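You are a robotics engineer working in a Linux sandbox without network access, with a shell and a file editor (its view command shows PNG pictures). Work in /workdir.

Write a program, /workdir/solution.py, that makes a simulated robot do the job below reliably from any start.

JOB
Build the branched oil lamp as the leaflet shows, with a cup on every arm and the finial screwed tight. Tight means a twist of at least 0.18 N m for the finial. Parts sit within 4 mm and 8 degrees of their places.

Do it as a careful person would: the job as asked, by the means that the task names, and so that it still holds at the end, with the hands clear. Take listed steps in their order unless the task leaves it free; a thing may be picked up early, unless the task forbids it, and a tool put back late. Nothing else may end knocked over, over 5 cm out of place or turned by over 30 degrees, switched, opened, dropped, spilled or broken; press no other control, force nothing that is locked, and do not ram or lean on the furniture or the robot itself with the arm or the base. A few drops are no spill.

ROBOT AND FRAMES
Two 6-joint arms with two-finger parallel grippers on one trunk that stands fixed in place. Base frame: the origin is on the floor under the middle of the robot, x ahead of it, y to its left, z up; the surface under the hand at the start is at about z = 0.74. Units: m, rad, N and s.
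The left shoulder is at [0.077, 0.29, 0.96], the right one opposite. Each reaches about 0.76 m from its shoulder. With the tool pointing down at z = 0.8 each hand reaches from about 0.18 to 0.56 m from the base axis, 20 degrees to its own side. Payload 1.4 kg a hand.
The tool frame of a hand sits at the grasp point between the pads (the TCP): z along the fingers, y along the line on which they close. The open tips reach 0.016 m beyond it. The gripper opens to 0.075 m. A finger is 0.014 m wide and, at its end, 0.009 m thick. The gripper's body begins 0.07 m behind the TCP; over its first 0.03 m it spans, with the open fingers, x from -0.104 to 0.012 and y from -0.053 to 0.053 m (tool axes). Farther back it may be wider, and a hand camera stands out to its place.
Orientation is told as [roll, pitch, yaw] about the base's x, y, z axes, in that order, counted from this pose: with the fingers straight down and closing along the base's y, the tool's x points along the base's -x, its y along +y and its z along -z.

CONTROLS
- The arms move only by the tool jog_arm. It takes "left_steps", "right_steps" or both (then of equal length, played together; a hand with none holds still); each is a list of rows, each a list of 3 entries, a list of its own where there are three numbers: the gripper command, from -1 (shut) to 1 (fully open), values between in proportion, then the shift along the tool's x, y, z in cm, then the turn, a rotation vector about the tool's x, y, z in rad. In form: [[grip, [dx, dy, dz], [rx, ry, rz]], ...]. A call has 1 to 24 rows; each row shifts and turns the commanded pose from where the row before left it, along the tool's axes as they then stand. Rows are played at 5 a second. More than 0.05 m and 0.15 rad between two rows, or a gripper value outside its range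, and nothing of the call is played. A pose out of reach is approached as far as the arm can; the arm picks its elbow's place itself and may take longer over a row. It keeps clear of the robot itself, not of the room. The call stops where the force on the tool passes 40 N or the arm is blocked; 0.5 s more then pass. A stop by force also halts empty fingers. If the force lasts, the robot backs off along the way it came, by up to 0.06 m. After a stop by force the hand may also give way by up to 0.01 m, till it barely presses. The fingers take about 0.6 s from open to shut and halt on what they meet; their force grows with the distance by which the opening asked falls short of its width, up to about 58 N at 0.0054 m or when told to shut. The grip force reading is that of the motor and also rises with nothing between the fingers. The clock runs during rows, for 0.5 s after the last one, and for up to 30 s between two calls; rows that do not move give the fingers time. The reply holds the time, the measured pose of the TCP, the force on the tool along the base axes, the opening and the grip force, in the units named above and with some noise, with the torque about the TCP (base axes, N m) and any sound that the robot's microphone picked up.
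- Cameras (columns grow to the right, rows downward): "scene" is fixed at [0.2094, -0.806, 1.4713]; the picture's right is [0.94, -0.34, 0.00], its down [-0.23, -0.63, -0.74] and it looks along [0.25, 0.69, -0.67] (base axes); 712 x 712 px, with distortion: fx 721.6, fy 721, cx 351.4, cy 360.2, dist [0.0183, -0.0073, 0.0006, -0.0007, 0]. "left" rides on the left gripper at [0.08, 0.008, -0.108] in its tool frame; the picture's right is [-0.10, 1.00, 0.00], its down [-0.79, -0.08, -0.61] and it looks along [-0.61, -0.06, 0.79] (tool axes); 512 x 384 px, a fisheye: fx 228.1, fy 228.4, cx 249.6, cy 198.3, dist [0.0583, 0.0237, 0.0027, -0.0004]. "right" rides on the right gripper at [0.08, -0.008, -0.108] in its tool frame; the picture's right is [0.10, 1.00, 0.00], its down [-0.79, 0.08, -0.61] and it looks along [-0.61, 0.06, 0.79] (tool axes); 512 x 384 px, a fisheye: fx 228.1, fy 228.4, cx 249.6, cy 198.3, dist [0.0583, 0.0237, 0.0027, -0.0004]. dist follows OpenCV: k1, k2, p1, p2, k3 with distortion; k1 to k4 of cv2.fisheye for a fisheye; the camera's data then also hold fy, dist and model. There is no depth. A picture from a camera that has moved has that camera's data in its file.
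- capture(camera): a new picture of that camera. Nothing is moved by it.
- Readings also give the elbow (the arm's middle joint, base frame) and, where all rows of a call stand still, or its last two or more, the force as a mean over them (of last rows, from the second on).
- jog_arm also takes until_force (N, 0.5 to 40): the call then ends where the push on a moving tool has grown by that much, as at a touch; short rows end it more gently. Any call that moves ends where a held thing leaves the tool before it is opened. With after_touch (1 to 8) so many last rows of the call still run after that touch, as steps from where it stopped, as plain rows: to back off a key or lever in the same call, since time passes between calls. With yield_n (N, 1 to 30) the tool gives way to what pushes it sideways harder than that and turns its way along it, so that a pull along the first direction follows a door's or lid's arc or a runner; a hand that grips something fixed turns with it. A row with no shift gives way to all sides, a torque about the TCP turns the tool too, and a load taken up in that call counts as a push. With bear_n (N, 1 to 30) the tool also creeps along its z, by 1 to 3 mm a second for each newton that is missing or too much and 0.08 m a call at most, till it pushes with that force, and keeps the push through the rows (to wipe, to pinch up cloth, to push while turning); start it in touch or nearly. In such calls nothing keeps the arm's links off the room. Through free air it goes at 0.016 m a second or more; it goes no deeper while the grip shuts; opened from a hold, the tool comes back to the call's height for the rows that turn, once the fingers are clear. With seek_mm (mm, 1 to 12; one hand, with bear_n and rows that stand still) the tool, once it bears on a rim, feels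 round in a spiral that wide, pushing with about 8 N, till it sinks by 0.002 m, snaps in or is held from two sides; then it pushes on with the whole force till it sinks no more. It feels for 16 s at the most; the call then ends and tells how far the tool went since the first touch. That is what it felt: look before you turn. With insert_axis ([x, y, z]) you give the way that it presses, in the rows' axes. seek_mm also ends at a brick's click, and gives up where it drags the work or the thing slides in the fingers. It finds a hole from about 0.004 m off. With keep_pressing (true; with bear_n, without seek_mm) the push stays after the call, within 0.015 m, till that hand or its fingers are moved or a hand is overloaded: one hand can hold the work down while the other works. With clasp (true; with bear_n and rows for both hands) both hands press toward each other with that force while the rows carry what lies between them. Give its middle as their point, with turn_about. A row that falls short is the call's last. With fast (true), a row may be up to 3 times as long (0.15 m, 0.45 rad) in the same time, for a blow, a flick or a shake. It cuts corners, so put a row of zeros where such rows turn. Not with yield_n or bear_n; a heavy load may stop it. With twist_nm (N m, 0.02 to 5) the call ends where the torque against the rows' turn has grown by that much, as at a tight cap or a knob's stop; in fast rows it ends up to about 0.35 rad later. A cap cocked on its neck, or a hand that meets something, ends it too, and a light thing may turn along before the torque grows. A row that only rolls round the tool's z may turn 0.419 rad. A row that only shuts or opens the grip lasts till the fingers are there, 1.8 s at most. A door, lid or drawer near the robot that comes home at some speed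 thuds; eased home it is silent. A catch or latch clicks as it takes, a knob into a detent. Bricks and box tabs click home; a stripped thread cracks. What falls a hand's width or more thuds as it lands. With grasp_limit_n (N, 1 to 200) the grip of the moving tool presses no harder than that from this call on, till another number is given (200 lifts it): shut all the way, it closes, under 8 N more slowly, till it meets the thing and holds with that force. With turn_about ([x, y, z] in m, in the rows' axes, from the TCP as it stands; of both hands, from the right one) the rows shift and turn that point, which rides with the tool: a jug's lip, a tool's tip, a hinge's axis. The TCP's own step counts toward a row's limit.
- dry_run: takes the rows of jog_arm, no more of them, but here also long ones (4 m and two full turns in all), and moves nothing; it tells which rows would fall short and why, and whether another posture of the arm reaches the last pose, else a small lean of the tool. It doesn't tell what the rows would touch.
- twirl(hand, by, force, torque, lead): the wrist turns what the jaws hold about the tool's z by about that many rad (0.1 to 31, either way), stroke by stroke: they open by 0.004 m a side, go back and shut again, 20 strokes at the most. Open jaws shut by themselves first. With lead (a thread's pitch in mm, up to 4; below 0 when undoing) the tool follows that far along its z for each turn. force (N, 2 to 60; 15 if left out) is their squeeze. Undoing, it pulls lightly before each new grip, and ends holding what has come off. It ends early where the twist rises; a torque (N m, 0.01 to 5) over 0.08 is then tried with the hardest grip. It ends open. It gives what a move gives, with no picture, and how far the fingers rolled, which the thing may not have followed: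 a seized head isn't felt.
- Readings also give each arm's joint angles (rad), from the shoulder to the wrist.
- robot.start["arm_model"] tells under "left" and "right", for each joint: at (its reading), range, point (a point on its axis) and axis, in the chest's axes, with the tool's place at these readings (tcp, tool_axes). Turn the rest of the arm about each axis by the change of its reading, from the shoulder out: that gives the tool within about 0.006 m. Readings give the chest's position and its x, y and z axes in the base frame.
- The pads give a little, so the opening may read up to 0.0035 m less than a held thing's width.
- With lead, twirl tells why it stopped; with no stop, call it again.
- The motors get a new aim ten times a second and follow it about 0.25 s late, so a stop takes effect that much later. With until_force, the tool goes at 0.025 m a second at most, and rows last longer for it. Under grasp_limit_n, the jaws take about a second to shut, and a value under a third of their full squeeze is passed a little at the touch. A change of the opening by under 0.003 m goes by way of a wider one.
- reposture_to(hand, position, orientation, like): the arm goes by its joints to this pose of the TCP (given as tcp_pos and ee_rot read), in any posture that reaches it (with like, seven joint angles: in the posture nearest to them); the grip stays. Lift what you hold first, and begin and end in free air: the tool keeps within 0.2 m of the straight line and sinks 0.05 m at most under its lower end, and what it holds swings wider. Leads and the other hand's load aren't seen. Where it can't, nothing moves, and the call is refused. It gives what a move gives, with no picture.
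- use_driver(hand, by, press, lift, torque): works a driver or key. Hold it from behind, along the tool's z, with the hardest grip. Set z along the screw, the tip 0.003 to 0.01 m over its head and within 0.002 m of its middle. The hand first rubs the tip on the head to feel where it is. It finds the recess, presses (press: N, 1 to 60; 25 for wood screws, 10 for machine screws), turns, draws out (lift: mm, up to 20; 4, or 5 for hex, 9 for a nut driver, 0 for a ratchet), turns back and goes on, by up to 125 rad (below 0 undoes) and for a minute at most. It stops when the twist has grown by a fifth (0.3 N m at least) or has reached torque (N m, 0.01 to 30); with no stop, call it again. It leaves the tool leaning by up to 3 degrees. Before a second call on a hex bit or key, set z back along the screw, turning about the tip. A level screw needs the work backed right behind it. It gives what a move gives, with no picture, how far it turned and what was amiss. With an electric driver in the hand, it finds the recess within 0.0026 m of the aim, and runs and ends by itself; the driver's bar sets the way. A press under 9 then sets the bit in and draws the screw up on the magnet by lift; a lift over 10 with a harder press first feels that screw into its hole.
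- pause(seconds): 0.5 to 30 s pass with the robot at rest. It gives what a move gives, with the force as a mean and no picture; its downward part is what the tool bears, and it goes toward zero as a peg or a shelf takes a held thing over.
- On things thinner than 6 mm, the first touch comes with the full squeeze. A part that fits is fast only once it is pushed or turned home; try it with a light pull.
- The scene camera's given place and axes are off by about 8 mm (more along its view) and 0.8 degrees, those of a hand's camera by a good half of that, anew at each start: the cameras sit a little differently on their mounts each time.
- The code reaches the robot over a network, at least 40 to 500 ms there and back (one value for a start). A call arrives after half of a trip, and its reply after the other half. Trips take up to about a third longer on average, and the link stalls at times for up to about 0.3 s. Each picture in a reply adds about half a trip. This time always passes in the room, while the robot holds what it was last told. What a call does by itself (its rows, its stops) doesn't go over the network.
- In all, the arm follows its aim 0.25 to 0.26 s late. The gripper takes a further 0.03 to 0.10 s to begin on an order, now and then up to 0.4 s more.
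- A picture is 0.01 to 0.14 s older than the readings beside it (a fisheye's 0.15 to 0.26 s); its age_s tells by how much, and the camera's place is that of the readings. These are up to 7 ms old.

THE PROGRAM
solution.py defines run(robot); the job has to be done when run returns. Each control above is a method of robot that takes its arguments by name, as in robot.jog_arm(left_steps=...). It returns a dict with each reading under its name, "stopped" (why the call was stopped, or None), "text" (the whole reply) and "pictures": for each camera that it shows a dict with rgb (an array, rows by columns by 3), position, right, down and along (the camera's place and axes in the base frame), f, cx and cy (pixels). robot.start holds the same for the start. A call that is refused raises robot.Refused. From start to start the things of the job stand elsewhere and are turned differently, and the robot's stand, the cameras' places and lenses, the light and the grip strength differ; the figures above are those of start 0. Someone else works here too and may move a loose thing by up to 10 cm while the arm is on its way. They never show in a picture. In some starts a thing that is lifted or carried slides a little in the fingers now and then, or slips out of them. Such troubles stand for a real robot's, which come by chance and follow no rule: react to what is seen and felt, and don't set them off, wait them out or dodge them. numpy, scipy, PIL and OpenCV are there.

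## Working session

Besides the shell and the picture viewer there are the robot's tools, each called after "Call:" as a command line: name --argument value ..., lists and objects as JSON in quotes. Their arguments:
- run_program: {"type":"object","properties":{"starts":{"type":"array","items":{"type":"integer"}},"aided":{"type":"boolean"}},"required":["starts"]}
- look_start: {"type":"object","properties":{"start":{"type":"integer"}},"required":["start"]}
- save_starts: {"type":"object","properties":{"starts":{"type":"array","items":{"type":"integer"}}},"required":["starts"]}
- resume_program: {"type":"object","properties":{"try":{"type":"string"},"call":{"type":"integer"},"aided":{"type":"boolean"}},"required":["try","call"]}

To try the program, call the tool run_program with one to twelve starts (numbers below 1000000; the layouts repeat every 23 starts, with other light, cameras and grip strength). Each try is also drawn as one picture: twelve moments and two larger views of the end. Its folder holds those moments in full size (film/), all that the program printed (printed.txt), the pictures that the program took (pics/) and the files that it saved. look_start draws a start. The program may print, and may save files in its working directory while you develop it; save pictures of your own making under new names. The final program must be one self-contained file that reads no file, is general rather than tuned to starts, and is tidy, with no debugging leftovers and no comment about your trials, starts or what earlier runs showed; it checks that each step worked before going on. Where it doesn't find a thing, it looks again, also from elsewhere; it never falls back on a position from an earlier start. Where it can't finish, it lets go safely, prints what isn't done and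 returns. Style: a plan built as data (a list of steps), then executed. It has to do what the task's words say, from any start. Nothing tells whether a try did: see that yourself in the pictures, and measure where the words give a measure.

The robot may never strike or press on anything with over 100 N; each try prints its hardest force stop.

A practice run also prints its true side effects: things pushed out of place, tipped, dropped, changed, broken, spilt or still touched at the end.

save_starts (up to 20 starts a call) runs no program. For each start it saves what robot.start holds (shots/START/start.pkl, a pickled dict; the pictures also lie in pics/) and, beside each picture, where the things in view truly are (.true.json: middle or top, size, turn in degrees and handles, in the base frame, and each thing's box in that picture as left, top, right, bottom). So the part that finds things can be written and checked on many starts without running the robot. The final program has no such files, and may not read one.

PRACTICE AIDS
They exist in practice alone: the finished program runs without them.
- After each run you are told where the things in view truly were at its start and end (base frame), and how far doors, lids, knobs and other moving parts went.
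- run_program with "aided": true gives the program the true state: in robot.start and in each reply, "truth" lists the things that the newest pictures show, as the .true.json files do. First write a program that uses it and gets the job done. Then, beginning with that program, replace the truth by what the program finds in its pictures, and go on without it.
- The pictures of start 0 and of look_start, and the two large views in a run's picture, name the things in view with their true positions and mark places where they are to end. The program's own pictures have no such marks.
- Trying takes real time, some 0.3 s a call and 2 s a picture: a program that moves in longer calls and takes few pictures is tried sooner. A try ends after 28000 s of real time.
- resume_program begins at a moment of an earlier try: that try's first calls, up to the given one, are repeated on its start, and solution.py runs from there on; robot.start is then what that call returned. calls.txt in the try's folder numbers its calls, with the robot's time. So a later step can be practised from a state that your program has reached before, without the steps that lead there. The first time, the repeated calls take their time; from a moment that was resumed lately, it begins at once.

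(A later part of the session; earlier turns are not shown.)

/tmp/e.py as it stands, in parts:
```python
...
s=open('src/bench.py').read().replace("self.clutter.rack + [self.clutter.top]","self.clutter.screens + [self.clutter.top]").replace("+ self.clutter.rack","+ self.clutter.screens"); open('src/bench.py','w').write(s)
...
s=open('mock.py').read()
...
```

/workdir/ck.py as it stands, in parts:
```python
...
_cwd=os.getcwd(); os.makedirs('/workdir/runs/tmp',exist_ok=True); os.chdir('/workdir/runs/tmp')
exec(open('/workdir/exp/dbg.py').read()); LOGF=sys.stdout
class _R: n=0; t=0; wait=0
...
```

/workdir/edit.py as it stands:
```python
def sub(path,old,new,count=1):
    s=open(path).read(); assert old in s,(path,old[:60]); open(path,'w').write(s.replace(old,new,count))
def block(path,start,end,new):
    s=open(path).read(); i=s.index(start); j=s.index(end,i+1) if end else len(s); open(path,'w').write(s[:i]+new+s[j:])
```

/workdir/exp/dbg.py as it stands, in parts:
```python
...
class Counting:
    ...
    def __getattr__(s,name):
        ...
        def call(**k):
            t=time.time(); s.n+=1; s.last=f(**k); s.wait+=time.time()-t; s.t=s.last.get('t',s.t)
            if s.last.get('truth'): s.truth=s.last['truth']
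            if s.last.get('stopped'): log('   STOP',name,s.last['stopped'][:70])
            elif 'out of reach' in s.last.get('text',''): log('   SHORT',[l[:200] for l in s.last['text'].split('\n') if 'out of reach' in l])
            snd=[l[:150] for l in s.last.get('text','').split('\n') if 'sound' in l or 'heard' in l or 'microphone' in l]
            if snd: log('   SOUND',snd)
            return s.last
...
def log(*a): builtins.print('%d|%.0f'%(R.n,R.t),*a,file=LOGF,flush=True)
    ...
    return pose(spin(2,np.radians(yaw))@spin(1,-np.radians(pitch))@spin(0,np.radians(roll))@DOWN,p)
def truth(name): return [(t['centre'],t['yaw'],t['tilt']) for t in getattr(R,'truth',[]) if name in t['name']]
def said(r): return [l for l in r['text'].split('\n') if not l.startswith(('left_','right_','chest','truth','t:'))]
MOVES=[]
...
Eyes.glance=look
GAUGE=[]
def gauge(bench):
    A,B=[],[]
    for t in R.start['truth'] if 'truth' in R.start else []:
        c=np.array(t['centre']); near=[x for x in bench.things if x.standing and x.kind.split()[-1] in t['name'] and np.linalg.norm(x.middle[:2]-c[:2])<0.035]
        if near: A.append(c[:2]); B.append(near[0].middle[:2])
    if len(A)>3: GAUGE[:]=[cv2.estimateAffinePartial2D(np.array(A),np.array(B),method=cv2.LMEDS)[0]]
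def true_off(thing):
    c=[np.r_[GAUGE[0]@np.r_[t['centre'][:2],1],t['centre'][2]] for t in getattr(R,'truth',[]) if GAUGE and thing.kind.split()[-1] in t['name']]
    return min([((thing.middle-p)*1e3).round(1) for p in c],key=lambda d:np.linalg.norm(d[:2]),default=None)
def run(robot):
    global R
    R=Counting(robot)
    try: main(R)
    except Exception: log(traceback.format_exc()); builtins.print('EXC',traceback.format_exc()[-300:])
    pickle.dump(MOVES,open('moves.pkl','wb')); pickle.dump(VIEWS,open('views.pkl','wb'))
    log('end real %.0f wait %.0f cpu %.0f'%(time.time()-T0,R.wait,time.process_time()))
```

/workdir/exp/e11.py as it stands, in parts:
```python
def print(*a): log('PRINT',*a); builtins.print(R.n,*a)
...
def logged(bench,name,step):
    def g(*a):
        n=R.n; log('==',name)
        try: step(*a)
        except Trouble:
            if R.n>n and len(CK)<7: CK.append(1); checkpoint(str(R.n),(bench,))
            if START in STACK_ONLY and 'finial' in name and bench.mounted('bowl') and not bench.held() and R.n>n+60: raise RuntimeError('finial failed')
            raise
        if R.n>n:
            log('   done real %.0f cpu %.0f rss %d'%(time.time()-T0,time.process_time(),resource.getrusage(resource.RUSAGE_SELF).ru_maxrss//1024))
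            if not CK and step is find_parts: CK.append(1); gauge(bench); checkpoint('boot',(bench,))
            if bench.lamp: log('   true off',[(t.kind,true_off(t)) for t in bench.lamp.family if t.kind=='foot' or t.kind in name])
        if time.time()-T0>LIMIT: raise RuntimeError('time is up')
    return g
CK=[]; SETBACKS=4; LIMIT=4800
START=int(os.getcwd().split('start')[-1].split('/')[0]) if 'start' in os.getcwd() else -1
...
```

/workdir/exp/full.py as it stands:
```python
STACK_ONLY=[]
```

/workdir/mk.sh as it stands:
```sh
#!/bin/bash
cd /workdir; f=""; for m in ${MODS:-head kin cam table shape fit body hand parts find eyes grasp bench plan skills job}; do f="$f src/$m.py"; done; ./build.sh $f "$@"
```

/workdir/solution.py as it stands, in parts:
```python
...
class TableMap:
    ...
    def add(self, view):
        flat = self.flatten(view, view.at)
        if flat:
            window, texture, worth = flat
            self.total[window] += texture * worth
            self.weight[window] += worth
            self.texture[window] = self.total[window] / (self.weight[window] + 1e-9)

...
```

Call:
run_program --starts '[48,49,63,65,61,58,46,47]'

```text
start 48: the program ran to its end; ended at 126 s after 56 calls; force stops 0; side effects: none; picture: runs/027_start48/film.png
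truly, at the start (base frame, m): lamp foot middle [0.362, -0.101, 0.849], turned -87.0 degrees; drip dish middle [0.554, -0.332, 0.751], turned 58.0 degrees; short baluster middle [0.314, -0.243, 0.755], turned 55.0 degrees; cross hub middle [0.318, -0.412, 0.749], turned 168.0 degrees; long lamp arm middle [0.283, 0.074, 0.747], turned -122.0 degrees; oil cup middle [0.445, 0.053, 0.754], turned 115.0 degrees; long lamp arm middle [0.203, 0.229, 0.74], turned -9.0 degrees; oil cup middle [0.593, 0.335, 0.754], turned 13.0 degrees; long lamp arm middle [0.304, 0.419, 0.748], turned -3.0 degrees; oil cup middle [0.503, -0.182, 0.754], turned 4.0 degrees; long lamp arm middle [0.583, 0.21, 0.747], turned -170.0 degrees; oil cup middle [0.275, 0.142, 0.754], turned -179.0 degrees; tall baluster middle [0.586, -0.115, 0.77], turned 108.0 degrees; straight hub middle [0.285, -0.543, 0.749], turned 158.0 degrees; short lamp arm middle [0.601, 0.061, 0.747], turned -122.0 degrees; oil cup middle [0.439, 0.138, 0.754], turned -168.0 degrees
truly, at the end (base frame, m): lamp foot middle [0.362, -0.101, 0.849], turned -87.0 degrees; drip dish middle [0.554, -0.332, 0.751], turned 58.0 degrees; short baluster middle [0.314, -0.243, 0.755], turned 55.0 degrees; cross hub middle [0.318, -0.412, 0.749], turned 168.0 degrees; long lamp arm middle [0.283, 0.074, 0.747], turned -122.0 degrees; oil cup middle [0.445, 0.053, 0.754], turned 115.0 degrees; long lamp arm middle [0.203, 0.229, 0.74], turned -9.0 degrees; oil cup middle [0.593, 0.335, 0.754], turned 13.0 degrees; long lamp arm middle [0.304, 0.419, 0.748], turned -3.0 degrees; oil cup middle [0.503, -0.182, 0.754], turned 4.0 degrees; long lamp arm middle [0.583, 0.21, 0.747], turned -170.0 degrees; oil cup middle [0.275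, 0.142, 0.754], turned -179.0 degrees; tall baluster middle [0.586, -0.115, 0.77], turned 108.0 degrees; straight hub middle [0.285, -0.543, 0.749], turned 158.0 degrees; short lamp arm middle [0.601, 0.061, 0.747], turned -122.0 degrees; oil cup middle [0.439, 0.138, 0.754], turned -168.0 degrees
EXC 068, in true_off
    c=[np.r_[GAUGE[0]@np.r_[t['centre'][:2],1],t['centre'][2]] for t in getattr(R,'truth',[]) if GAUGE and thing.kind.split()[-1] in t['name']]
                                                                        ~~~~~~~^^^^^^^^^^^^^^
TypeError: 'function' object is not iterable

start 49: the program ran to its end; ended at 135 s after 56 calls; force stops 0; side effects: none; picture: runs/027_start49/film.png
truly, at the start (base frame, m): lamp foot middle [0.395, -0.114, 0.849], turned 152.0 degrees; drip dish middle [0.586, -0.287, 0.751], turned 76.0 degrees; cross hub middle [0.485, -0.563, 0.749], turned 38.0 degrees; long lamp arm middle [0.349, 0.231, 0.747], turned 101.0 degrees; oil cup middle [0.536, -0.017, 0.754], turned -11.0 degrees; long lamp arm middle [0.418, 0.295, 0.769], turned 96.0 degrees; oil cup middle [0.383, 0.072, 0.754], turned 163.0 degrees; long lamp arm middle [0.628, 0.147, 0.747], turned 64.0 degrees; oil cup middle [0.655, -0.086, 0.754], turned 14.0 degrees; long lamp arm middle [0.659, 0.008, 0.748], turned 55.0 degrees; oil cup middle [0.473, 0.062, 0.754], turned -150.0 degrees; tall baluster middle [0.347, -0.424, 0.77], turned -124.0 degrees; straight hub middle [0.617, -0.458, 0.749], turned 96.0 degrees; short lamp arm middle [0.353, 0.414, 0.747], turned -115.0 degrees; oil cup middle [0.654, 0.329, 0.754], turned 111.0 degrees; short lamp arm middle [0.522, 0.221, 0.747], turned -152.0 degrees
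truly, at the end (base frame, m): lamp foot middle [0.395, -0.114, 0.849], turned 152.0 degrees; drip dish middle [0.586, -0.287, 0.751], turned 76.0 degrees; short baluster middle [0.583, -0.167, 0.755], turned 65.0 degrees; cross hub middle [0.485, -0.563, 0.749], turned 38.0 degrees; long lamp arm middle [0.349, 0.231, 0.747], turned 101.0 degrees; oil cup middle [0.536, -0.017, 0.754], turned -11.0 degrees; long lamp arm middle [0.418, 0.295, 0.769], turned 96.0 degrees; oil cup middle [0.383, 0.072, 0.754], turned 163.0 degrees; long lamp arm middle [0.628, 0.147, 0.747], turned 64.0 degrees; oil cup middle [0.655, -0.086, 0.754], turned 14.0 degrees; long lamp arm middle [0.659, 0.008, 0.748], turned 55.0 degrees; oil cup middle [0.473, 0.062, 0.754], turned -150.0 degrees; tall baluster middle [0.347, -0.424, 0.77], turned -124.0 degrees; straight hub middle [0.617, -0.458, 0.749], turned 96.0 degrees; short lamp arm middle [0.353, 0.414, 0.747], turned -115.0 degrees; oil cup middle [0.654, 0.329, 0.754], turned 111.0 degrees
EXC 068, in true_off
    c=[np.r_[GAUGE[0]@np.r_[t['centre'][:2],1],t['centre'][2]] for t in getattr(R,'truth',[]) if GAUGE and thing.kind.split()[-1] in t['name']]
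                                                                        ~~~~~~~^^^^^^^^^^^^^^
TypeError: 'function' object is not iterable

start 63: the program ran to its end; ended at 125 s after 55 calls; force stops 0; side effects: none; picture: runs/027_start63/film.png
truly, at the start (base frame, m): lamp foot middle [0.436, -0.21, 0.849], turned 88.0 degrees; drip dish middle [0.499, -0.391, 0.751], turned -125.0 degrees; short baluster middle [0.63, -0.241, 0.755], turned -95.0 degrees; cross hub middle [0.513, -0.574, 0.749], turned 117.0 degrees; long lamp arm middle [0.34, 0.38, 0.747], turned -107.0 degrees; oil cup middle [0.515, 0.092, 0.754], turned 168.0 degrees; long lamp arm middle [0.248, 0.062, 0.74], turned -12.0 degrees; oil cup middle [0.275, -0.073, 0.754], turned -47.0 degrees; long lamp arm middle [0.647, 0.205, 0.748], turned 118.0 degrees; oil cup middle [0.426, -0.015, 0.754], turned 29.0 degrees; long lamp arm middle [0.659, 0.056, 0.747], turned -92.0 degrees; oil cup middle [0.361, 0.113, 0.754], turned -62.0 degrees; tall baluster middle [0.377, -0.343, 0.77], turned -159.0 degrees; straight hub middle [0.298, -0.547, 0.749], turned 140.0 degrees; short lamp arm middle [0.584, -0.115, 0.747], turned 55.0 degrees; oil cup middle [0.584, 0.111, 0.754], turned 164.0 degrees
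truly, at the end (base frame, m): lamp foot middle [0.436, -0.21, 0.849], turned 88.0 degrees; drip dish middle [0.499, -0.391, 0.751], turned -125.0 degrees; short baluster middle [0.63, -0.241, 0.755], turned -95.0 degrees; cross hub middle [0.513, -0.574, 0.749], turned 117.0 degrees; long lamp arm middle [0.34, 0.38, 0.747], turned -107.0 degrees; oil cup middle [0.515, 0.092, 0.754], turned 168.0 degrees; oil cup middle [0.275, -0.073, 0.754], turned -47.0 degrees; long lamp arm middle [0.647, 0.205, 0.748], turned 118.0 degrees; oil cup middle [0.426, -0.015, 0.754], turned 29.0 degrees; long lamp arm middle [0.659, 0.056, 0.747], turned -92.0 degrees; oil cup middle [0.361, 0.113, 0.754], turned -62.0 degrees; tall baluster middle [0.377, -0.343, 0.77], turned -159.0 degrees; straight hub middle [0.298, -0.547, 0.749], turned 140.0 degrees; short lamp arm middle [0.584, -0.115, 0.747], turned 55.0 degrees; oil cup middle [0.584, 0.111, 0.754], turned 164.0 degrees; short lamp arm middle [0.556, 0.325, 0.752], turned 3.0 degrees
EXC 068, in true_off
    c=[np.r_[GAUGE[0]@np.r_[t['centre'][:2],1],t['centre'][2]] for t in getattr(R,'truth',[]) if GAUGE and thing.kind.split()[-1] in t['name']]
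                                                                        ~~~~~~~^^^^^^^^^^^^^^
TypeError: 'function' object is not iterable

start 65: the program ran to its end; ended at 133 s after 55 calls; force stops 0; side effects: none; picture: runs/027_start65/film.png
truly, at the start (base frame, m): lamp foot middle [0.555, -0.211, 0.849], turned -72.0 degrees; drip dish middle [0.605, -0.407, 0.751], turned 34.0 degrees; short baluster middle [0.273, -0.45, 0.755], turned 156.0 degrees; cross hub middle [0.433, -0.504, 0.749], turned 80.0 degrees; long lamp arm middle [0.445, -0.032, 0.747], turned -59.0 degrees; oil cup middle [0.355, -0.018, 0.754], turned -171.0 degrees; long lamp arm middle [0.253, 0.013, 0.747], turned 116.0 degrees; oil cup middle [0.553, -0.042, 0.754], turned -178.0 degrees; long lamp arm middle [0.331, 0.15, 0.748], turned 130.0 degrees; oil cup middle [0.413, -0.166, 0.754], turned 113.0 degrees; long lamp arm middle [0.562, 0.328, 0.766], turned 172.0 degrees; oil cup middle [0.432, 0.133, 0.754], turned 17.0 degrees; tall baluster middle [0.313, -0.219, 0.77], turned 135.0 degrees; straight hub middle [0.295, -0.306, 0.749], turned -127.0 degrees; short lamp arm middle [0.615, 0.174, 0.747], turned -65.0 degrees; oil cup middle [0.4, -0.246, 0.754], turned 142.0 degrees
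truly, at the end (base frame, m): lamp foot middle [0.555, -0.211, 0.849], turned -72.0 degrees; drip dish middle [0.605, -0.407, 0.751], turned 34.0 degrees; short baluster middle [0.273, -0.45, 0.755], turned 156.0 degrees; cross hub middle [0.433, -0.504, 0.749], turned 80.0 degrees; long lamp arm middle [0.445, -0.032, 0.747], turned -59.0 degrees; oil cup middle [0.355, -0.018, 0.754], turned -171.0 degrees; long lamp arm middle [0.253, 0.013, 0.747], turned 116.0 degrees; oil cup middle [0.553, -0.042, 0.754], turned -178.0 degrees; long lamp arm middle [0.331, 0.15, 0.748], turned 130.0 degrees; oil cup middle [0.413, -0.166, 0.754], turned 113.0 degrees; long lamp arm middle [0.562, 0.328, 0.766], turned 172.0 degrees; oil cup middle [0.432, 0.133, 0.754], turned 17.0 degrees; tall baluster middle [0.313, -0.219, 0.77], turned 135.0 degrees; straight hub middle [0.295, -0.306, 0.749], turned -127.0 degrees; short lamp arm middle [0.615, 0.174, 0.747], turned -65.0 degrees; oil cup middle [0.4, -0.246, 0.754], turned 142.0 degrees
EXC 068, in true_off
    c=[np.r_[GAUGE[0]@np.r_[t['centre'][:2],1],t['centre'][2]] for t in getattr(R,'truth',[]) if GAUGE and thing.kind.split()[-1] in t['name']]
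                                                                        ~~~~~~~^^^^^^^^^^^^^^
TypeError: 'function' object is not iterable

start 61: the program ran to its end; ended at 118 s after 55 calls; force stops 0; side effects: none; picture: runs/027_start61/film.png
truly, at the start (base frame, m): lamp foot middle [0.578, 0.023, 0.849], turned 86.0 degrees; drip dish middle [0.669, -0.243, 0.751], turned 74.0 degrees; short baluster middle [0.429, -0.407, 0.755], turned 38.0 degrees; cross hub middle [0.329, -0.163, 0.749], turned 45.0 degrees; long lamp arm middle [0.323, 0.494, 0.748], turned -147.0 degrees; oil cup middle [0.344, -0.078, 0.754], turned -121.0 degrees; long lamp arm middle [0.319, 0.057, 0.747], turned -76.0 degrees; oil cup middle [0.619, 0.277, 0.754], turned -93.0 degrees; long lamp arm middle [0.315, 0.212, 0.747], turned -20.0 degrees; oil cup middle [0.414, 0.183, 0.754], turned -84.0 degrees; long lamp arm middle [0.501, 0.187, 0.747], turned -76.0 degrees; oil cup middle [0.312, 0.239, 0.754], turned 174.0 degrees; tall baluster middle [0.56, -0.174, 0.77], turned 57.0 degrees; straight hub middle [0.477, -0.265, 0.749], turned 48.0 degrees; short lamp arm middle [0.379, 0.488, 0.747], turned 26.0 degrees; oil cup middle [0.433, 0.029, 0.754], turned 92.0 degrees
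truly, at the end (base frame, m): lamp foot middle [0.578, 0.023, 0.849], turned 86.0 degrees; drip dish middle [0.669, -0.243, 0.751], turned 74.0 degrees; short baluster middle [0.429, -0.407, 0.755], turned 38.0 degrees; long lamp arm middle [0.323, 0.494, 0.748], turned -147.0 degrees; oil cup middle [0.344, -0.078, 0.754], turned -121.0 degrees; long lamp arm middle [0.319, 0.057, 0.747], turned -76.0 degrees; oil cup middle [0.619, 0.277, 0.754], turned -93.0 degrees; long lamp arm middle [0.315, 0.212, 0.747], turned -20.0 degrees; oil cup middle [0.414, 0.183, 0.754], turned -84.0 degrees; long lamp arm middle [0.501, 0.187, 0.747], turned -76.0 degrees; oil cup middle [0.312, 0.239, 0.754], turned 174.0 degrees; tall baluster middle [0.56, -0.174, 0.77], turned 57.0 degrees; straight hub middle [0.477, -0.265, 0.749], turned 48.0 degrees; short lamp arm middle [0.379, 0.488, 0.747], turned 26.0 degrees; oil cup middle [0.433, 0.029, 0.754], turned 92.0 degrees; short lamp arm middle [0.614, 0.412, 0.747], turned -150.0 degrees
EXC 068, in true_off
    c=[np.r_[GAUGE[0]@np.r_[t['centre'][:2],1],t['centre'][2]] for t in getattr(R,'truth',[]) if GAUGE and thing.kind.split()[-1] in t['name']]
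                                                                        ~~~~~~~^^^^^^^^^^^^^^
TypeError: 'function' object is not iterable

start 58: the program ran to its end; ended at 116 s after 56 calls; force stops 0; side effects: none; picture: runs/027_start58/film.png
truly, at the start (base frame, m): lamp foot middle [0.367, -0.113, 0.849], turned -25.0 degrees; drip dish middle [0.635, -0.428, 0.751], turned 90.0 degrees; short baluster middle [0.431, -0.258, 0.755], turned 125.0 degrees; cross hub middle [0.257, -0.387, 0.749], turned 166.0 degrees; long lamp arm middle [0.313, 0.275, 0.769], turned 92.0 degrees; oil cup middle [0.355, 0.069, 0.754], turned 142.0 degrees; long lamp arm middle [0.56, 0.255, 0.747], turned 110.0 degrees; oil cup middle [0.422, 0.028, 0.754], turned -90.0 degrees; long lamp arm middle [0.393, 0.278, 0.769], turned 92.0 degrees; oil cup middle [0.371, 0.153, 0.754], turned 139.0 degrees; long lamp arm middle [0.601, 0.212, 0.747], turned -88.0 degrees; oil cup middle [0.59, -0.099, 0.754], turned 155.0 degrees; tall baluster middle [0.283, -0.295, 0.77], turned 75.0 degrees; straight hub middle [0.304, -0.581, 0.749], turned -65.0 degrees; short lamp arm middle [0.429, 0.425, 0.747], turned 43.0 degrees; oil cup middle [0.238, 0.023, 0.754], turned 175.0 degrees
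truly, at the end (base frame, m): lamp foot middle [0.367, -0.113, 0.849], turned -25.0 degrees; drip dish middle [0.635, -0.428, 0.751], turned 90.0 degrees; short baluster middle [0.431, -0.258, 0.755], turned 125.0 degrees; cross hub middle [0.257, -0.387, 0.749], turned 166.0 degrees; long lamp arm middle [0.313, 0.275, 0.769], turned 92.0 degrees; oil cup middle [0.355, 0.069, 0.754], turned 142.0 degrees; long lamp arm middle [0.56, 0.255, 0.747], turned 110.0 degrees; oil cup middle [0.422, 0.028, 0.754], turned -90.0 degrees; long lamp arm middle [0.393, 0.278, 0.769], turned 92.0 degrees; oil cup middle [0.371, 0.153, 0.754], turned 139.0 degrees; long lamp arm middle [0.601, 0.212, 0.747], turned -88.0 degrees; oil cup middle [0.59, -0.099, 0.754], turned 155.0 degrees; tall baluster middle [0.283, -0.295, 0.77], turned 75.0 degrees; short lamp arm middle [0.429, 0.425, 0.747], turned 43.0 degrees; oil cup middle [0.238, 0.023, 0.754], turned 175.0 degrees; short lamp arm middle [0.52, 0.043, 0.747], turned 31.0 degrees
EXC 068, in true_off
    c=[np.r_[GAUGE[0]@np.r_[t['centre'][:2],1],t['centre'][2]] for t in getattr(R,'truth',[]) if GAUGE and thing.kind.split()[-1] in t['name']]
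                                                                        ~~~~~~~^^^^^^^^^^^^^^
TypeError: 'function' object is not iterable

start 46: the program ran to its end; ended at 121 s after 56 calls; force stops 0; side effects: none; picture: runs/027_start46/film.png
truly, at the start (base frame, m): lamp foot middle [0.49, -0.04, 0.849], turned -90.0 degrees; drip dish middle [0.699, -0.294, 0.751], turned 126.0 degrees; short baluster middle [0.441, -0.484, 0.755], turned -53.0 degrees; cross hub middle [0.481, -0.2, 0.749], turned -50.0 degrees; long lamp arm middle [0.521, 0.146, 0.747], turned -10.0 degrees; oil cup middle [0.377, -0.016, 0.754], turned -92.0 degrees; long lamp arm middle [0.684, 0.34, 0.747], turned 108.0 degrees; oil cup middle [0.461, 0.231, 0.754], turned -161.0 degrees; long lamp arm middle [0.677, 0.215, 0.748], turned 133.0 degrees; oil cup middle [0.642, -0.082, 0.754], turned -145.0 degrees; long lamp arm middle [0.336, 0.092, 0.747], turned -26.0 degrees; oil cup middle [0.668, 0.058, 0.754], turned -154.0 degrees; tall baluster middle [0.416, -0.326, 0.77], turned 58.0 degrees; straight hub middle [0.362, -0.164, 0.749], turned -88.0 degrees; short lamp arm middle [0.542, 0.384, 0.766], turned -89.0 degrees; oil cup middle [0.668, 0.141, 0.754], turned 155.0 degrees
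truly, at the end (base frame, m): lamp foot middle [0.49, -0.04, 0.849], turned -90.0 degrees; drip dish middle [0.699, -0.294, 0.751], turned 126.0 degrees; short baluster middle [0.441, -0.484, 0.755], turned -53.0 degrees; cross hub middle [0.481, -0.2, 0.749], turned -50.0 degrees; long lamp arm middle [0.521, 0.146, 0.747], turned -10.0 degrees; oil cup middle [0.377, -0.016, 0.754], turned -92.0 degrees; long lamp arm middle [0.684, 0.34, 0.747], turned 108.0 degrees; oil cup middle [0.461, 0.231, 0.754], turned -161.0 degrees; long lamp arm middle [0.677, 0.215, 0.748], turned 133.0 degrees; oil cup middle [0.642, -0.082, 0.754], turned -145.0 degrees; long lamp arm middle [0.336, 0.092, 0.747], turned -26.0 degrees; oil cup middle [0.668, 0.058, 0.754], turned -154.0 degrees; tall baluster middle [0.416, -0.326, 0.77], turned 58.0 degrees; straight hub middle [0.362, -0.164, 0.749], turned -88.0 degrees; short lamp arm middle [0.542, 0.384, 0.766], turned -89.0 degrees; oil cup middle [0.668, 0.141, 0.754], turned 155.0 degrees
EXC 068, in true_off
    c=[np.r_[GAUGE[0]@np.r_[t['centre'][:2],1],t['centre'][2]] for t in getattr(R,'truth',[]) if GAUGE and thing.kind.split()[-1] in t['name']]
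                                                                        ~~~~~~~^^^^^^^^^^^^^^
TypeError: 'function' object is not iterable

start 47: the program ran to its end; ended at 125 s after 55 calls; force stops 0; side effects: none; picture: runs/027_start47/film.png
truly, at the start (base frame, m): lamp foot middle [0.44, -0.14, 0.849], turned -90.0 degrees; drip dish middle [0.627, -0.325, 0.751], turned -115.0 degrees; short baluster middle [0.643, -0.158, 0.755], turned 70.0 degrees; cross hub middle [0.3, -0.182, 0.749], turned 168.0 degrees; long lamp arm middle [0.321, 0.376, 0.747], turned -8.0 degrees; oil cup middle [0.315, -0.029, 0.754], turned 34.0 degrees; long lamp arm middle [0.445, 0.028, 0.747], turned 88.0 degrees; oil cup middle [0.368, 0.054, 0.754], turned -140.0 degrees; long lamp arm middle [0.626, 0.013, 0.748], turned 88.0 degrees; oil cup middle [0.489, -0.296, 0.754], turned -36.0 degrees; long lamp arm middle [0.413, 0.226, 0.769], turned 88.0 degrees; oil cup middle [0.574, -0.15, 0.754], turned -69.0 degrees; tall baluster middle [0.361, -0.415, 0.77], turned 123.0 degrees; straight hub middle [0.335, -0.362, 0.749], turned -179.0 degrees; short lamp arm middle [0.453, 0.206, 0.77], turned 88.0 degrees; oil cup middle [0.53, 0.009, 0.754], turned 58.0 degrees
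truly, at the end (base frame, m): lamp foot middle [0.44, -0.14, 0.849], turned -90.0 degrees; drip dish middle [0.627, -0.325, 0.751], turned -115.0 degrees; short baluster middle [0.643, -0.158, 0.755], turned 70.0 degrees; cross hub middle [0.3, -0.182, 0.749], turned 168.0 degrees; long lamp arm middle [0.321, 0.376, 0.747], turned -8.0 degrees; oil cup middle [0.315, -0.029, 0.754], turned 34.0 degrees; long lamp arm middle [0.445, 0.028, 0.747], turned 88.0 degrees; oil cup middle [0.368, 0.054, 0.754], turned -140.0 degrees; long lamp arm middle [0.626, 0.013, 0.748], turned 88.0 degrees; oil cup middle [0.489, -0.296, 0.754], turned -36.0 degrees; long lamp arm middle [0.413, 0.226, 0.769], turned 88.0 degrees; oil cup middle [0.574, -0.15, 0.754], turned -69.0 degrees; tall baluster middle [0.361, -0.415, 0.77], turned 123.0 degrees; straight hub middle [0.335, -0.362, 0.749], turned -179.0 degrees; short lamp arm middle [0.453, 0.206, 0.77], turned 88.0 degrees; oil cup middle [0.53, 0.009, 0.754], turned 58.0 degrees
EXC 068, in true_off
    c=[np.r_[GAUGE[0]@np.r_[t['centre'][:2],1],t['centre'][2]] for t in getattr(R,'truth',[]) if GAUGE and thing.kind.split()[-1] in t['name']]
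                                                                        ~~~~~~~^^^^^^^^^^^^^^
TypeError: 'function' object is not iterable
```

```bash
cd /workdir; export OMP_NUM_THREADS=1; for d in runs/027*; do echo $d $(grep -c "search" $d/log.txt) $(grep "search" $d/log.txt | tail -1 | sed 's/.*missing/missing/'); done; python3 - <<'E'
from edit import *
p='exp/dbg.py'
sub(p,"            if s.last.get('truth'): s.truth=s.last['truth']\n","")
block(p,"def truth(name)","def said","")
block(p,"GAUGE=[]","def run(robot)","")
p='exp/e11.py'
sub(p," gauge(bench);","")
sub(p,"            if bench.lamp: log('   true off',[(t.kind,true_off(t)) for t in bench.lamp.family if t.kind=='foot' or t.kind in name])\n","")
E
grep -n "truth\|true_off\|gauge(" exp/dbg.py exp/e11.py; sed -i 's/SETBACKS=4; LIMIT=4800/LIMIT=5400/' exp/e11.py; ./mk.sh exp/dbg.py exp/full.py exp/e11.py; python3 - <<'E'
import ast,builtins
src=open('/workdir/solution.py').read(); t=ast.parse(src)
defined=set(dir(builtins))
for n in ast.walk(t):
    if isinstance(n,(ast.FunctionDef,ast.ClassDef)): defined.add(n.name)
    if isinstance(n,ast.Name) and isinstance(n.ctx,ast.Store): defined.add(n.id)
    if isinstance(n,ast.arg): defined.add(n.arg)
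    if isinstance(n,ast.ExceptHandler) and n.name: defined.add(n.name)
    if isinstance(n,(ast.Import,ast.ImportFrom)): defined|={(a.asname or a.name).split('.')[0] for a in n.names}
print('undefined',{n.id for n in ast.walk(t) if isinstance(n,ast.Name) and n.id not in defined})
import collections
top=collections.Counter([n.name for n in t.body if isinstance(n,(ast.FunctionDef,ast.ClassDef))]+[x.id for n in t.body if isinstance(n,ast.Assign) for tg in n.targets for x in ast.walk(tg) if isinstance(x,ast.Name) and isinstance(x.ctx,ast.Store)])
print('twice',[k for k,v in top.items() if v>1])
E
```

```text
runs/027_start46 1 missing {}
runs/027_start47 1 missing {}
runs/027_start48 1 missing {}
runs/027_start49 1 missing {}
runs/027_start58 1 missing {}
runs/027_start61 1 missing {}
runs/027_start63 1 missing {}
runs/027_start65 1 missing {}
exp/dbg.py:69:def said(r): return [l for l in r['text'].split('\n') if not l.startswith(('left_','right_','chest','truth','t:'))]
undefined set()
twice ['run']
```

Call:
run_program --starts '[71,72,86,88,84,81,69,70]'

```text
start 71: the program ran to its end; ended at 4246 s after 1765 calls; force stops 0; side effects: none; picture: runs/028_start71/film.png
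truly, at the start (base frame, m): lamp foot middle [0.362, -0.101, 0.849], turned -87.0 degrees; drip dish middle [0.554, -0.332, 0.751], turned 58.0 degrees; short baluster middle [0.314, -0.243, 0.755], turned 55.0 degrees; cross hub middle [0.318, -0.412, 0.749], turned 168.0 degrees; long lamp arm middle [0.283, 0.074, 0.747], turned -122.0 degrees; oil cup middle [0.445, 0.053, 0.754], turned 115.0 degrees; long lamp arm middle [0.203, 0.229, 0.74], turned -9.0 degrees; oil cup middle [0.593, 0.335, 0.754], turned 13.0 degrees; long lamp arm middle [0.304, 0.419, 0.748], turned -3.0 degrees; oil cup middle [0.503, -0.182, 0.754], turned 4.0 degrees; long lamp arm middle [0.583, 0.21, 0.747], turned -170.0 degrees; oil cup middle [0.275, 0.142, 0.754], turned -179.0 degrees; tall baluster middle [0.586, -0.115, 0.77], turned 108.0 degrees; straight hub middle [0.285, -0.543, 0.749], turned 158.0 degrees; short lamp arm middle [0.601, 0.061, 0.747], turned -122.0 degrees; oil cup middle [0.439, 0.138, 0.754], turned -168.0 degrees
truly, at the end (base frame, m): lamp foot middle [0.36, -0.101, 0.849], turned -46.0 degrees; drip dish middle [0.359, -0.101, 0.775], turned 120.0 degrees; short baluster middle [0.36, -0.1, 0.801], turned 55.0 degrees; cross hub middle [0.36, -0.1, 0.825], turned 43.0 degrees; long lamp arm middle [0.315, -0.052, 0.841], turned 133.0 degrees; oil cup middle [0.433, -0.18, 0.87], turned 72.0 degrees; long lamp arm middle [0.311, -0.145, 0.841], turned -137.0 degrees; oil cup middle [0.413, -0.054, 0.949], turned -50.0 degrees; long lamp arm middle [0.408, -0.056, 0.841], turned 43.0 degrees; oil cup middle [0.287, -0.021, 0.87], turned 36.0 degrees; long lamp arm middle [0.404, -0.149, 0.841], turned -47.0 degrees; oil cup middle [0.307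, -0.147, 0.949], turned 150.0 degrees; tall baluster middle [0.36, -0.101, 0.864], turned 82.0 degrees; straight hub middle [0.36, -0.1, 0.903], turned 41.0 degrees; short lamp arm middle [0.324, -0.131, 0.92], turned -139.0 degrees; oil cup middle [0.439, -0.027, 0.87], turned -174.0 degrees
83 mount dish 1 of 1: the dish is not where it was
290 mount long arm 2 of 4: the long arm slipped out of the fingers
797 mount straight hub 1 of 1: the straight hub does not go on the rod
905 mount straight hub 1 of 1: the straight hub does not go on the rod
1036 mount straight hub 1 of 1: the straight hub does not go on the rod
1149 mount straight hub 1 of 1: the straight hub does not go on the rod
1297 mount short arm 1 of 2: the fingers did not close on the short arm as they should
1765 undone [] 0

start 72: the program ran to its end; ended at 1253 s after 503 calls; force stops 0; side effects: none; picture: runs/028_start72/film.png
truly, at the start (base frame, m): lamp foot middle [0.395, -0.114, 0.849], turned 152.0 degrees; drip dish middle [0.586, -0.287, 0.751], turned 76.0 degrees; short baluster middle [0.583, -0.167, 0.755], turned 65.0 degrees; cross hub middle [0.485, -0.563, 0.749], turned 38.0 degrees; long lamp arm middle [0.349, 0.231, 0.747], turned 101.0 degrees; oil cup middle [0.536, -0.017, 0.754], turned -11.0 degrees; long lamp arm middle [0.418, 0.295, 0.769], turned 96.0 degrees; oil cup middle [0.383, 0.072, 0.754], turned 163.0 degrees; long lamp arm middle [0.628, 0.147, 0.747], turned 64.0 degrees; oil cup middle [0.655, -0.086, 0.754], turned 14.0 degrees; long lamp arm middle [0.659, 0.008, 0.748], turned 55.0 degrees; oil cup middle [0.473, 0.062, 0.754], turned -150.0 degrees; tall baluster middle [0.347, -0.424, 0.77], turned -124.0 degrees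; straight hub middle [0.617, -0.458, 0.749], turned 96.0 degrees; short lamp arm middle [0.353, 0.414, 0.747], turned -115.0 degrees; oil cup middle [0.654, 0.329, 0.754], turned 111.0 degrees
truly, at the end (base frame, m): lamp foot middle [0.364, -0.099, 0.849], turned -130.0 degrees; drip dish middle [0.364, -0.098, 0.775], turned 140.0 degrees; short baluster middle [0.363, -0.099, 0.801], turned 65.0 degrees; cross hub middle [0.364, -0.099, 0.825], turned -36.0 degrees; long lamp arm middle [0.417, -0.137, 0.841], turned -36.0 degrees; oil cup middle [0.536, -0.017, 0.754], turned -11.0 degrees; long lamp arm middle [0.31, -0.061, 0.841], turned 144.0 degrees; oil cup middle [0.383, 0.072, 0.754], turned 163.0 degrees; long lamp arm middle [0.473, 0.473, 0.766], turned 86.0 degrees; oil cup middle [0.655, -0.086, 0.754], turned 14.0 degrees; long lamp arm middle [0.402, -0.046, 0.841], turned 54.0 degrees; oil cup middle [0.473, 0.062, 0.754], turned -150.0 degrees; tall baluster middle [0.347, -0.424, 0.77], turned -124.0 degrees; straight hub middle [0.617, -0.458, 0.749], turned 96.0 degrees; short lamp arm middle [0.349, 0.419, 0.748], turned -123.0 degrees; oil cup middle [0.654, 0.329, 0.754], turned 111.0 degrees
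452 mount long arm 4 of 4: the left hand was held up
455 mount long arm 4 of 4: the left hand was held up
458 find the parts: the left hand was held up
462 mount long arm 4 of 4: the left hand was held up
465 mount long arm 4 of 4: the long arm slipped out of the fingers
490 mount long arm 4 of 4: the fingers did not close on the long arm as they should
502 mount long arm 4 of 4: the fingers did not close on the long arm as they should
503 undone ['mount long arm 4 of 4'] 15

start 86: the program ran to its end; ended at 3873 s after 1463 calls; force stops 1, the hardest at 40 N; side effects: none; picture: runs/028_start86/film.png
truly, at the start (base frame, m): lamp foot middle [0.436, -0.21, 0.849], turned 88.0 degrees; drip dish middle [0.499, -0.391, 0.751], turned -125.0 degrees; short baluster middle [0.63, -0.241, 0.755], turned -95.0 degrees; cross hub middle [0.513, -0.574, 0.749], turned 117.0 degrees; long lamp arm middle [0.34, 0.38, 0.747], turned -107.0 degrees; oil cup middle [0.515, 0.092, 0.754], turned 168.0 degrees; long lamp arm middle [0.248, 0.062, 0.74], turned -12.0 degrees; oil cup middle [0.275, -0.073, 0.754], turned -47.0 degrees; long lamp arm middle [0.647, 0.205, 0.748], turned 118.0 degrees; oil cup middle [0.426, -0.015, 0.754], turned 29.0 degrees; long lamp arm middle [0.659, 0.056, 0.747], turned -92.0 degrees; oil cup middle [0.361, 0.113, 0.754], turned -62.0 degrees; tall baluster middle [0.377, -0.343, 0.77], turned -159.0 degrees; straight hub middle [0.298, -0.547, 0.749], turned 140.0 degrees; short lamp arm middle [0.584, -0.115, 0.747], turned 55.0 degrees; oil cup middle [0.584, 0.111, 0.754], turned 164.0 degrees
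truly, at the end (base frame, m): lamp foot middle [0.351, -0.118, 0.849], turned 133.0 degrees; drip dish middle [0.351, -0.118, 0.775], turned -74.0 degrees; short baluster middle [0.351, -0.118, 0.801], turned -79.0 degrees; cross hub middle [0.351, -0.118, 0.825], turned -137.0 degrees; long lamp arm middle [0.306, -0.07, 0.841], turned 133.0 degrees; oil cup middle [0.43, -0.046, 0.87], turned 145.0 degrees; long lamp arm middle [0.399, -0.074, 0.841], turned 43.0 degrees; oil cup middle [0.424, -0.197, 0.87], turned -71.0 degrees; oil cup middle [0.296, -0.164, 0.949], turned 13.0 degrees; long lamp arm middle [0.303, -0.163, 0.841], turned -137.0 degrees; oil cup middle [0.278, -0.039, 0.87], turned -116.0 degrees; tall baluster middle [0.35, -0.118, 0.864], turned -174.0 degrees; straight hub middle [0.351, -0.119, 0.903], turned -141.0 degrees; short lamp arm middle [0.387, -0.088, 0.92], turned 39.0 degrees; oil cup middle [0.406, -0.073, 0.949], turned 125.0 degrees; short lamp arm middle [0.314, -0.148, 0.92], turned -141.0 degrees
279 mount long arm 1 of 4: the long arm does not sit in the fingers as it should
457 mount long arm 3 of 4: the long arm does not sit in the fingers as it should
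548 mount long arm 4 of 4: the long arm slipped out of the fingers
571 mount long arm 4 of 4: the left hand was held up
579 mount long arm 4 of 4: the long arm slipped out of the fingers
960 mount short arm 1 of 2: the fingers did not close on the short arm as they should
964 mount short arm 1 of 2: the short arm is not where it was
1463 undone [] 0

start 88: the program ran to its end; ended at 2081 s after 891 calls; force stops 0; side effects: none; picture: runs/028_start88/film.png
truly, at the start (base frame, m): lamp foot middle [0.555, -0.211, 0.849], turned -72.0 degrees; drip dish middle [0.605, -0.407, 0.751], turned 34.0 degrees; short baluster middle [0.273, -0.45, 0.755], turned 156.0 degrees; cross hub middle [0.433, -0.504, 0.749], turned 80.0 degrees; long lamp arm middle [0.445, -0.032, 0.747], turned -59.0 degrees; oil cup middle [0.355, -0.018, 0.754], turned -171.0 degrees; long lamp arm middle [0.253, 0.013, 0.747], turned 116.0 degrees; oil cup middle [0.553, -0.042, 0.754], turned -178.0 degrees; long lamp arm middle [0.331, 0.15, 0.748], turned 130.0 degrees; oil cup middle [0.413, -0.166, 0.754], turned 113.0 degrees; long lamp arm middle [0.562, 0.328, 0.766], turned 172.0 degrees; oil cup middle [0.432, 0.133, 0.754], turned 17.0 degrees; tall baluster middle [0.313, -0.219, 0.77], turned 135.0 degrees; straight hub middle [0.295, -0.306, 0.749], turned -127.0 degrees; short lamp arm middle [0.615, 0.174, 0.747], turned -65.0 degrees; oil cup middle [0.4, -0.246, 0.754], turned 142.0 degrees
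truly, at the end (base frame, m): lamp foot middle [0.356, -0.109, 0.849], turned -55.0 degrees; drip dish middle [0.356, -0.109, 0.775], turned 48.0 degrees; long lamp arm middle [0.409, -0.07, 0.841], turned 37.0 degrees; oil cup middle [0.414, 0.425, 0.754], turned -109.0 degrees; oil cup middle [0.553, -0.042, 0.754], turned -178.0 degrees; long lamp arm middle [0.396, -0.162, 0.841], turned -53.0 degrees; oil cup middle [0.416, -0.337, 0.754], turned 78.0 degrees; long lamp arm middle [0.293, 0.45, 0.747], turned 13.0 degrees; oil cup middle [0.432, 0.133, 0.754], turned 17.0 degrees; tall baluster middle [0.318, -0.54, 0.77], turned 94.0 degrees; straight hub middle [0.295, -0.306, 0.749], turned -127.0 degrees; short lamp arm middle [0.615, 0.174, 0.747], turned -65.0 degrees; oil cup middle [0.334, -0.385, 0.754], turned 103.0 degrees; short lamp arm middle [0.545, 0.151, 0.747], turned 0.0 degrees; oil cup middle [0.583, 0.059, 0.754], turned -87.0 degrees; crown bowl middle [0.606, -0.565, 0.758], turned 11.0 degrees
167 place the foot: the finial is not where it was
756 mount long arm 4 of 4: the long arm does not go on the cross hub
804 mount long arm 4 of 4: the long arm slipped out of the fingers
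861 mount long arm 4 of 4: the fingers did not close on the long arm as they should
871 mount long arm 4 of 4: the fingers did not close on the long arm as they should
880 mount long arm 4 of 4: the left hand was held up
890 mount long arm 4 of 4: the fingers did not close on the long arm as they should
891 undone ['mount long arm 4 of 4'] 15

start 84: the program ran to its end; ended at 4744 s after 1851 calls; force stops 0; side effects: none; picture: runs/028_start84/film.png
truly, at the start (base frame, m): lamp foot middle [0.578, 0.023, 0.849], turned 86.0 degrees; drip dish middle [0.669, -0.243, 0.751], turned 74.0 degrees; short baluster middle [0.429, -0.407, 0.755], turned 38.0 degrees; cross hub middle [0.329, -0.163, 0.749], turned 45.0 degrees; long lamp arm middle [0.323, 0.494, 0.748], turned -147.0 degrees; oil cup middle [0.344, -0.078, 0.754], turned -121.0 degrees; long lamp arm middle [0.319, 0.057, 0.747], turned -76.0 degrees; oil cup middle [0.619, 0.277, 0.754], turned -93.0 degrees; long lamp arm middle [0.315, 0.212, 0.747], turned -20.0 degrees; oil cup middle [0.414, 0.183, 0.754], turned -84.0 degrees; long lamp arm middle [0.501, 0.187, 0.747], turned -76.0 degrees; oil cup middle [0.312, 0.239, 0.754], turned 174.0 degrees; tall baluster middle [0.56, -0.174, 0.77], turned 57.0 degrees; straight hub middle [0.477, -0.265, 0.749], turned 48.0 degrees; short lamp arm middle [0.379, 0.488, 0.747], turned 26.0 degrees; oil cup middle [0.433, 0.029, 0.754], turned 92.0 degrees
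truly, at the end (base frame, m): lamp foot middle [0.414, -0.243, 0.813], turned 26.0 degrees; drip dish middle [0.383, -0.176, 0.812], turned -156.0 degrees; short baluster middle [0.394, -0.199, 0.812], turned -156.0 degrees; cross hub middle [0.404, -0.222, 0.813], turned -150.0 degrees; long lamp arm middle [0.368, -0.263, 0.773], turned -150.0 degrees; oil cup middle [0.412, -0.51, 0.754], turned -158.0 degrees; long lamp arm middle [0.458, -0.22, 0.773], turned 21.0 degrees; oil cup middle [0.422, -0.391, 0.754], turned -131.0 degrees; long lamp arm middle [0.366, -0.255, 0.858], turned -159.0 degrees; oil cup middle [0.392, -0.536, 0.761], turned 127.0 degrees; long lamp arm middle [0.453, -0.214, 0.858], turned 29.0 degrees; oil cup middle [0.515, -0.29, 0.755], turned 44.0 degrees; tall baluster middle [0.421, -0.258, 0.812], turned 26.0 degrees; straight hub middle [0.437, -0.294, 0.813], turned 26.0 degrees; short lamp arm middle [0.475, -0.296, 0.846], turned 24.0 degrees; oil cup middle [0.75, -0.266, 0.754], turned 62.0 degrees
617 mount cup 2 of 6: the cup is not where it was
911 mount straight hub 1 of 1: the straight hub does not go on the rod
1025 mount straight hub 1 of 1: the straight hub does not go on the rod
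1476 mount finial 1 of 1: the finial does not sit on the rod
1569 mount finial 1 of 1: no finial can be taken
1662 mount finial 1 of 1: no finial can be taken
1752 mount finial 1 of 1: no finial can be taken
1785 mount finial 1 of 1: no finial can be taken
1849 mount finial 1 of 1: the right hand was held up
1851 leaving: the finial slipped out of the fingers
1851 undone ['mount finial 1 of 1'] 3

start 81: the program ran to its end; ended at 3713 s after 1513 calls; force stops 0; side effects: none; picture: runs/028_start81/film.png
truly, at the start (base frame, m): lamp foot middle [0.367, -0.113, 0.849], turned -25.0 degrees; drip dish middle [0.635, -0.428, 0.751], turned 90.0 degrees; short baluster middle [0.431, -0.258, 0.755], turned 125.0 degrees; cross hub middle [0.257, -0.387, 0.749], turned 166.0 degrees; long lamp arm middle [0.313, 0.275, 0.769], turned 92.0 degrees; oil cup middle [0.355, 0.069, 0.754], turned 142.0 degrees; long lamp arm middle [0.56, 0.255, 0.747], turned 110.0 degrees; oil cup middle [0.422, 0.028, 0.754], turned -90.0 degrees; long lamp arm middle [0.393, 0.278, 0.769], turned 92.0 degrees; oil cup middle [0.371, 0.153, 0.754], turned 139.0 degrees; long lamp arm middle [0.601, 0.212, 0.747], turned -88.0 degrees; oil cup middle [0.59, -0.099, 0.754], turned 155.0 degrees; tall baluster middle [0.283, -0.295, 0.77], turned 75.0 degrees; straight hub middle [0.304, -0.581, 0.749], turned -65.0 degrees; short lamp arm middle [0.429, 0.425, 0.747], turned 43.0 degrees; oil cup middle [0.238, 0.023, 0.754], turned 175.0 degrees
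truly, at the end (base frame, m): lamp foot middle [0.357, -0.115, 0.849], turned -40.0 degrees; drip dish middle [0.358, -0.114, 0.775], turned 153.0 degrees; short baluster middle [0.358, -0.114, 0.801], turned 147.0 degrees; cross hub middle [0.358, -0.114, 0.825], turned -41.0 degrees; long lamp arm middle [0.401, -0.065, 0.841], turned 49.0 degrees; oil cup middle [0.439, -0.186, 0.87], turned 150.0 degrees; long lamp arm middle [0.314, -0.164, 0.841], turned -131.0 degrees; oil cup middle [0.277, -0.043, 0.87], turned -102.0 degrees; long lamp arm middle [0.308, -0.071, 0.841], turned 139.0 degrees; oil cup middle [0.309, -0.165, 0.949], turned 87.0 degrees; long lamp arm middle [0.407, -0.158, 0.841], turned -41.0 degrees; oil cup middle [0.429, -0.033, 0.87], turned -173.0 degrees; tall baluster middle [0.358, -0.114, 0.864], turned 30.0 degrees; straight hub middle [0.358, -0.115, 0.903], turned 46.0 degrees; short lamp arm middle [0.39, -0.081, 0.92], turned 46.0 degrees; oil cup middle [0.286, -0.196, 0.87], turned 171.0 degrees
351 mount long arm 3 of 4: the right hand finds no way
545 mount cup 2 of 6: the cup is not where it was
878 mount straight hub 1 of 1: the straight hub does not go on the rod
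987 mount straight hub 1 of 1: the straight hub does not go on the rod
1513 undone [] 0

start 69: the program ran to its end; ended at 2679 s after 1146 calls; force stops 0; side effects: none; picture: runs/028_start69/film.png
truly, at the start (base frame, m): lamp foot middle [0.49, -0.04, 0.849], turned -90.0 degrees; drip dish middle [0.699, -0.294, 0.751], turned 126.0 degrees; short baluster middle [0.441, -0.484, 0.755], turned -53.0 degrees; cross hub middle [0.481, -0.2, 0.749], turned -50.0 degrees; long lamp arm middle [0.521, 0.146, 0.747], turned -10.0 degrees; oil cup middle [0.377, -0.016, 0.754], turned -92.0 degrees; long lamp arm middle [0.684, 0.34, 0.747], turned 108.0 degrees; oil cup middle [0.461, 0.231, 0.754], turned -161.0 degrees; long lamp arm middle [0.677, 0.215, 0.748], turned 133.0 degrees; oil cup middle [0.642, -0.082, 0.754], turned -145.0 degrees; long lamp arm middle [0.336, 0.092, 0.747], turned -26.0 degrees; oil cup middle [0.668, 0.058, 0.754], turned -154.0 degrees; tall baluster middle [0.416, -0.326, 0.77], turned 58.0 degrees; straight hub middle [0.362, -0.164, 0.749], turned -88.0 degrees; short lamp arm middle [0.542, 0.384, 0.766], turned -89.0 degrees; oil cup middle [0.668, 0.141, 0.754], turned 155.0 degrees
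truly, at the end (base frame, m): lamp foot middle [0.369, -0.107, 0.849], turned -136.0 degrees; drip dish middle [0.37, -0.107, 0.775], turned 158.0 degrees; short baluster middle [0.37, -0.107, 0.801], turned -38.0 degrees; cross hub middle [0.369, -0.107, 0.825], turned 133.0 degrees; long lamp arm middle [0.417, -0.062, 0.841], turned 43.0 degrees; oil cup middle [0.448, -0.033, 0.87], turned -113.0 degrees; long lamp arm middle [0.321, -0.152, 0.841], turned -137.0 degrees; long lamp arm middle [0.414, -0.155, 0.841], turned -47.0 degrees; oil cup middle [0.442, -0.186, 0.87], turned -151.0 degrees; long lamp arm middle [0.324, -0.059, 0.841], turned 133.0 degrees; oil cup middle [0.29, -0.181, 0.87], turned 162.0 degrees; tall baluster middle [0.369, -0.107, 0.864], turned 111.0 degrees; straight hub middle [0.369, -0.107, 0.903], turned -139.0 degrees; short lamp arm middle [0.333, -0.138, 0.92], turned -139.0 degrees; oil cup middle [0.423, -0.061, 0.949], turned 140.0 degrees; short lamp arm middle [0.405, -0.076, 0.92], turned 41.0 degrees
783 mount short arm 2 of 2: the short arm slipped out of the fingers
1146 undone [] 0

start 70: the program ran to its end; ended at 2818 s after 1208 calls; force stops 0; side effects: none; picture: runs/028_start70/film.png
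truly, at the start (base frame, m): lamp foot middle [0.44, -0.14, 0.849], turned -90.0 degrees; drip dish middle [0.627, -0.325, 0.751], turned -115.0 degrees; short baluster middle [0.643, -0.158, 0.755], turned 70.0 degrees; cross hub middle [0.3, -0.182, 0.749], turned 168.0 degrees; long lamp arm middle [0.321, 0.376, 0.747], turned -8.0 degrees; oil cup middle [0.315, -0.029, 0.754], turned 34.0 degrees; long lamp arm middle [0.445, 0.028, 0.747], turned 88.0 degrees; oil cup middle [0.368, 0.054, 0.754], turned -140.0 degrees; long lamp arm middle [0.626, 0.013, 0.748], turned 88.0 degrees; oil cup middle [0.489, -0.296, 0.754], turned -36.0 degrees; long lamp arm middle [0.413, 0.226, 0.769], turned 88.0 degrees; oil cup middle [0.574, -0.15, 0.754], turned -69.0 degrees; tall baluster middle [0.361, -0.415, 0.77], turned 123.0 degrees; straight hub middle [0.335, -0.362, 0.749], turned -179.0 degrees; short lamp arm middle [0.453, 0.206, 0.77], turned 88.0 degrees; oil cup middle [0.53, 0.009, 0.754], turned 58.0 degrees
truly, at the end (base frame, m): lamp foot middle [0.371, -0.105, 0.849], turned -41.0 degrees; drip dish middle [0.372, -0.104, 0.775], turned -128.0 degrees; short baluster middle [0.371, -0.105, 0.801], turned 90.0 degrees; cross hub middle [0.371, -0.105, 0.825], turned -132.0 degrees; long lamp arm middle [0.322, -0.061, 0.841], turned 138.0 degrees; oil cup middle [0.321, -0.155, 0.949], turned 50.0 degrees; long lamp arm middle [0.327, -0.154, 0.841], turned -132.0 degrees; oil cup middle [0.29, -0.033, 0.87], turned -160.0 degrees; long lamp arm middle [0.42, -0.148, 0.841], turned -42.0 degrees; oil cup middle [0.452, -0.176, 0.87], turned -32.0 degrees; long lamp arm middle [0.415, -0.056, 0.841], turned 48.0 degrees; oil cup middle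 [0.299, -0.185, 0.87], turned -83.0 degrees; tall baluster middle [0.371, -0.105, 0.864], turned 114.0 degrees; straight hub middle [0.371, -0.105, 0.903], turned -135.0 degrees; short lamp arm middle [0.338, -0.139, 0.92], turned -135.0 degrees; oil cup middle [0.443, -0.024, 0.87], turned 48.0 degrees
483 mount long arm 4 of 4: the right hand finds no way
1208 undone [] 0
```

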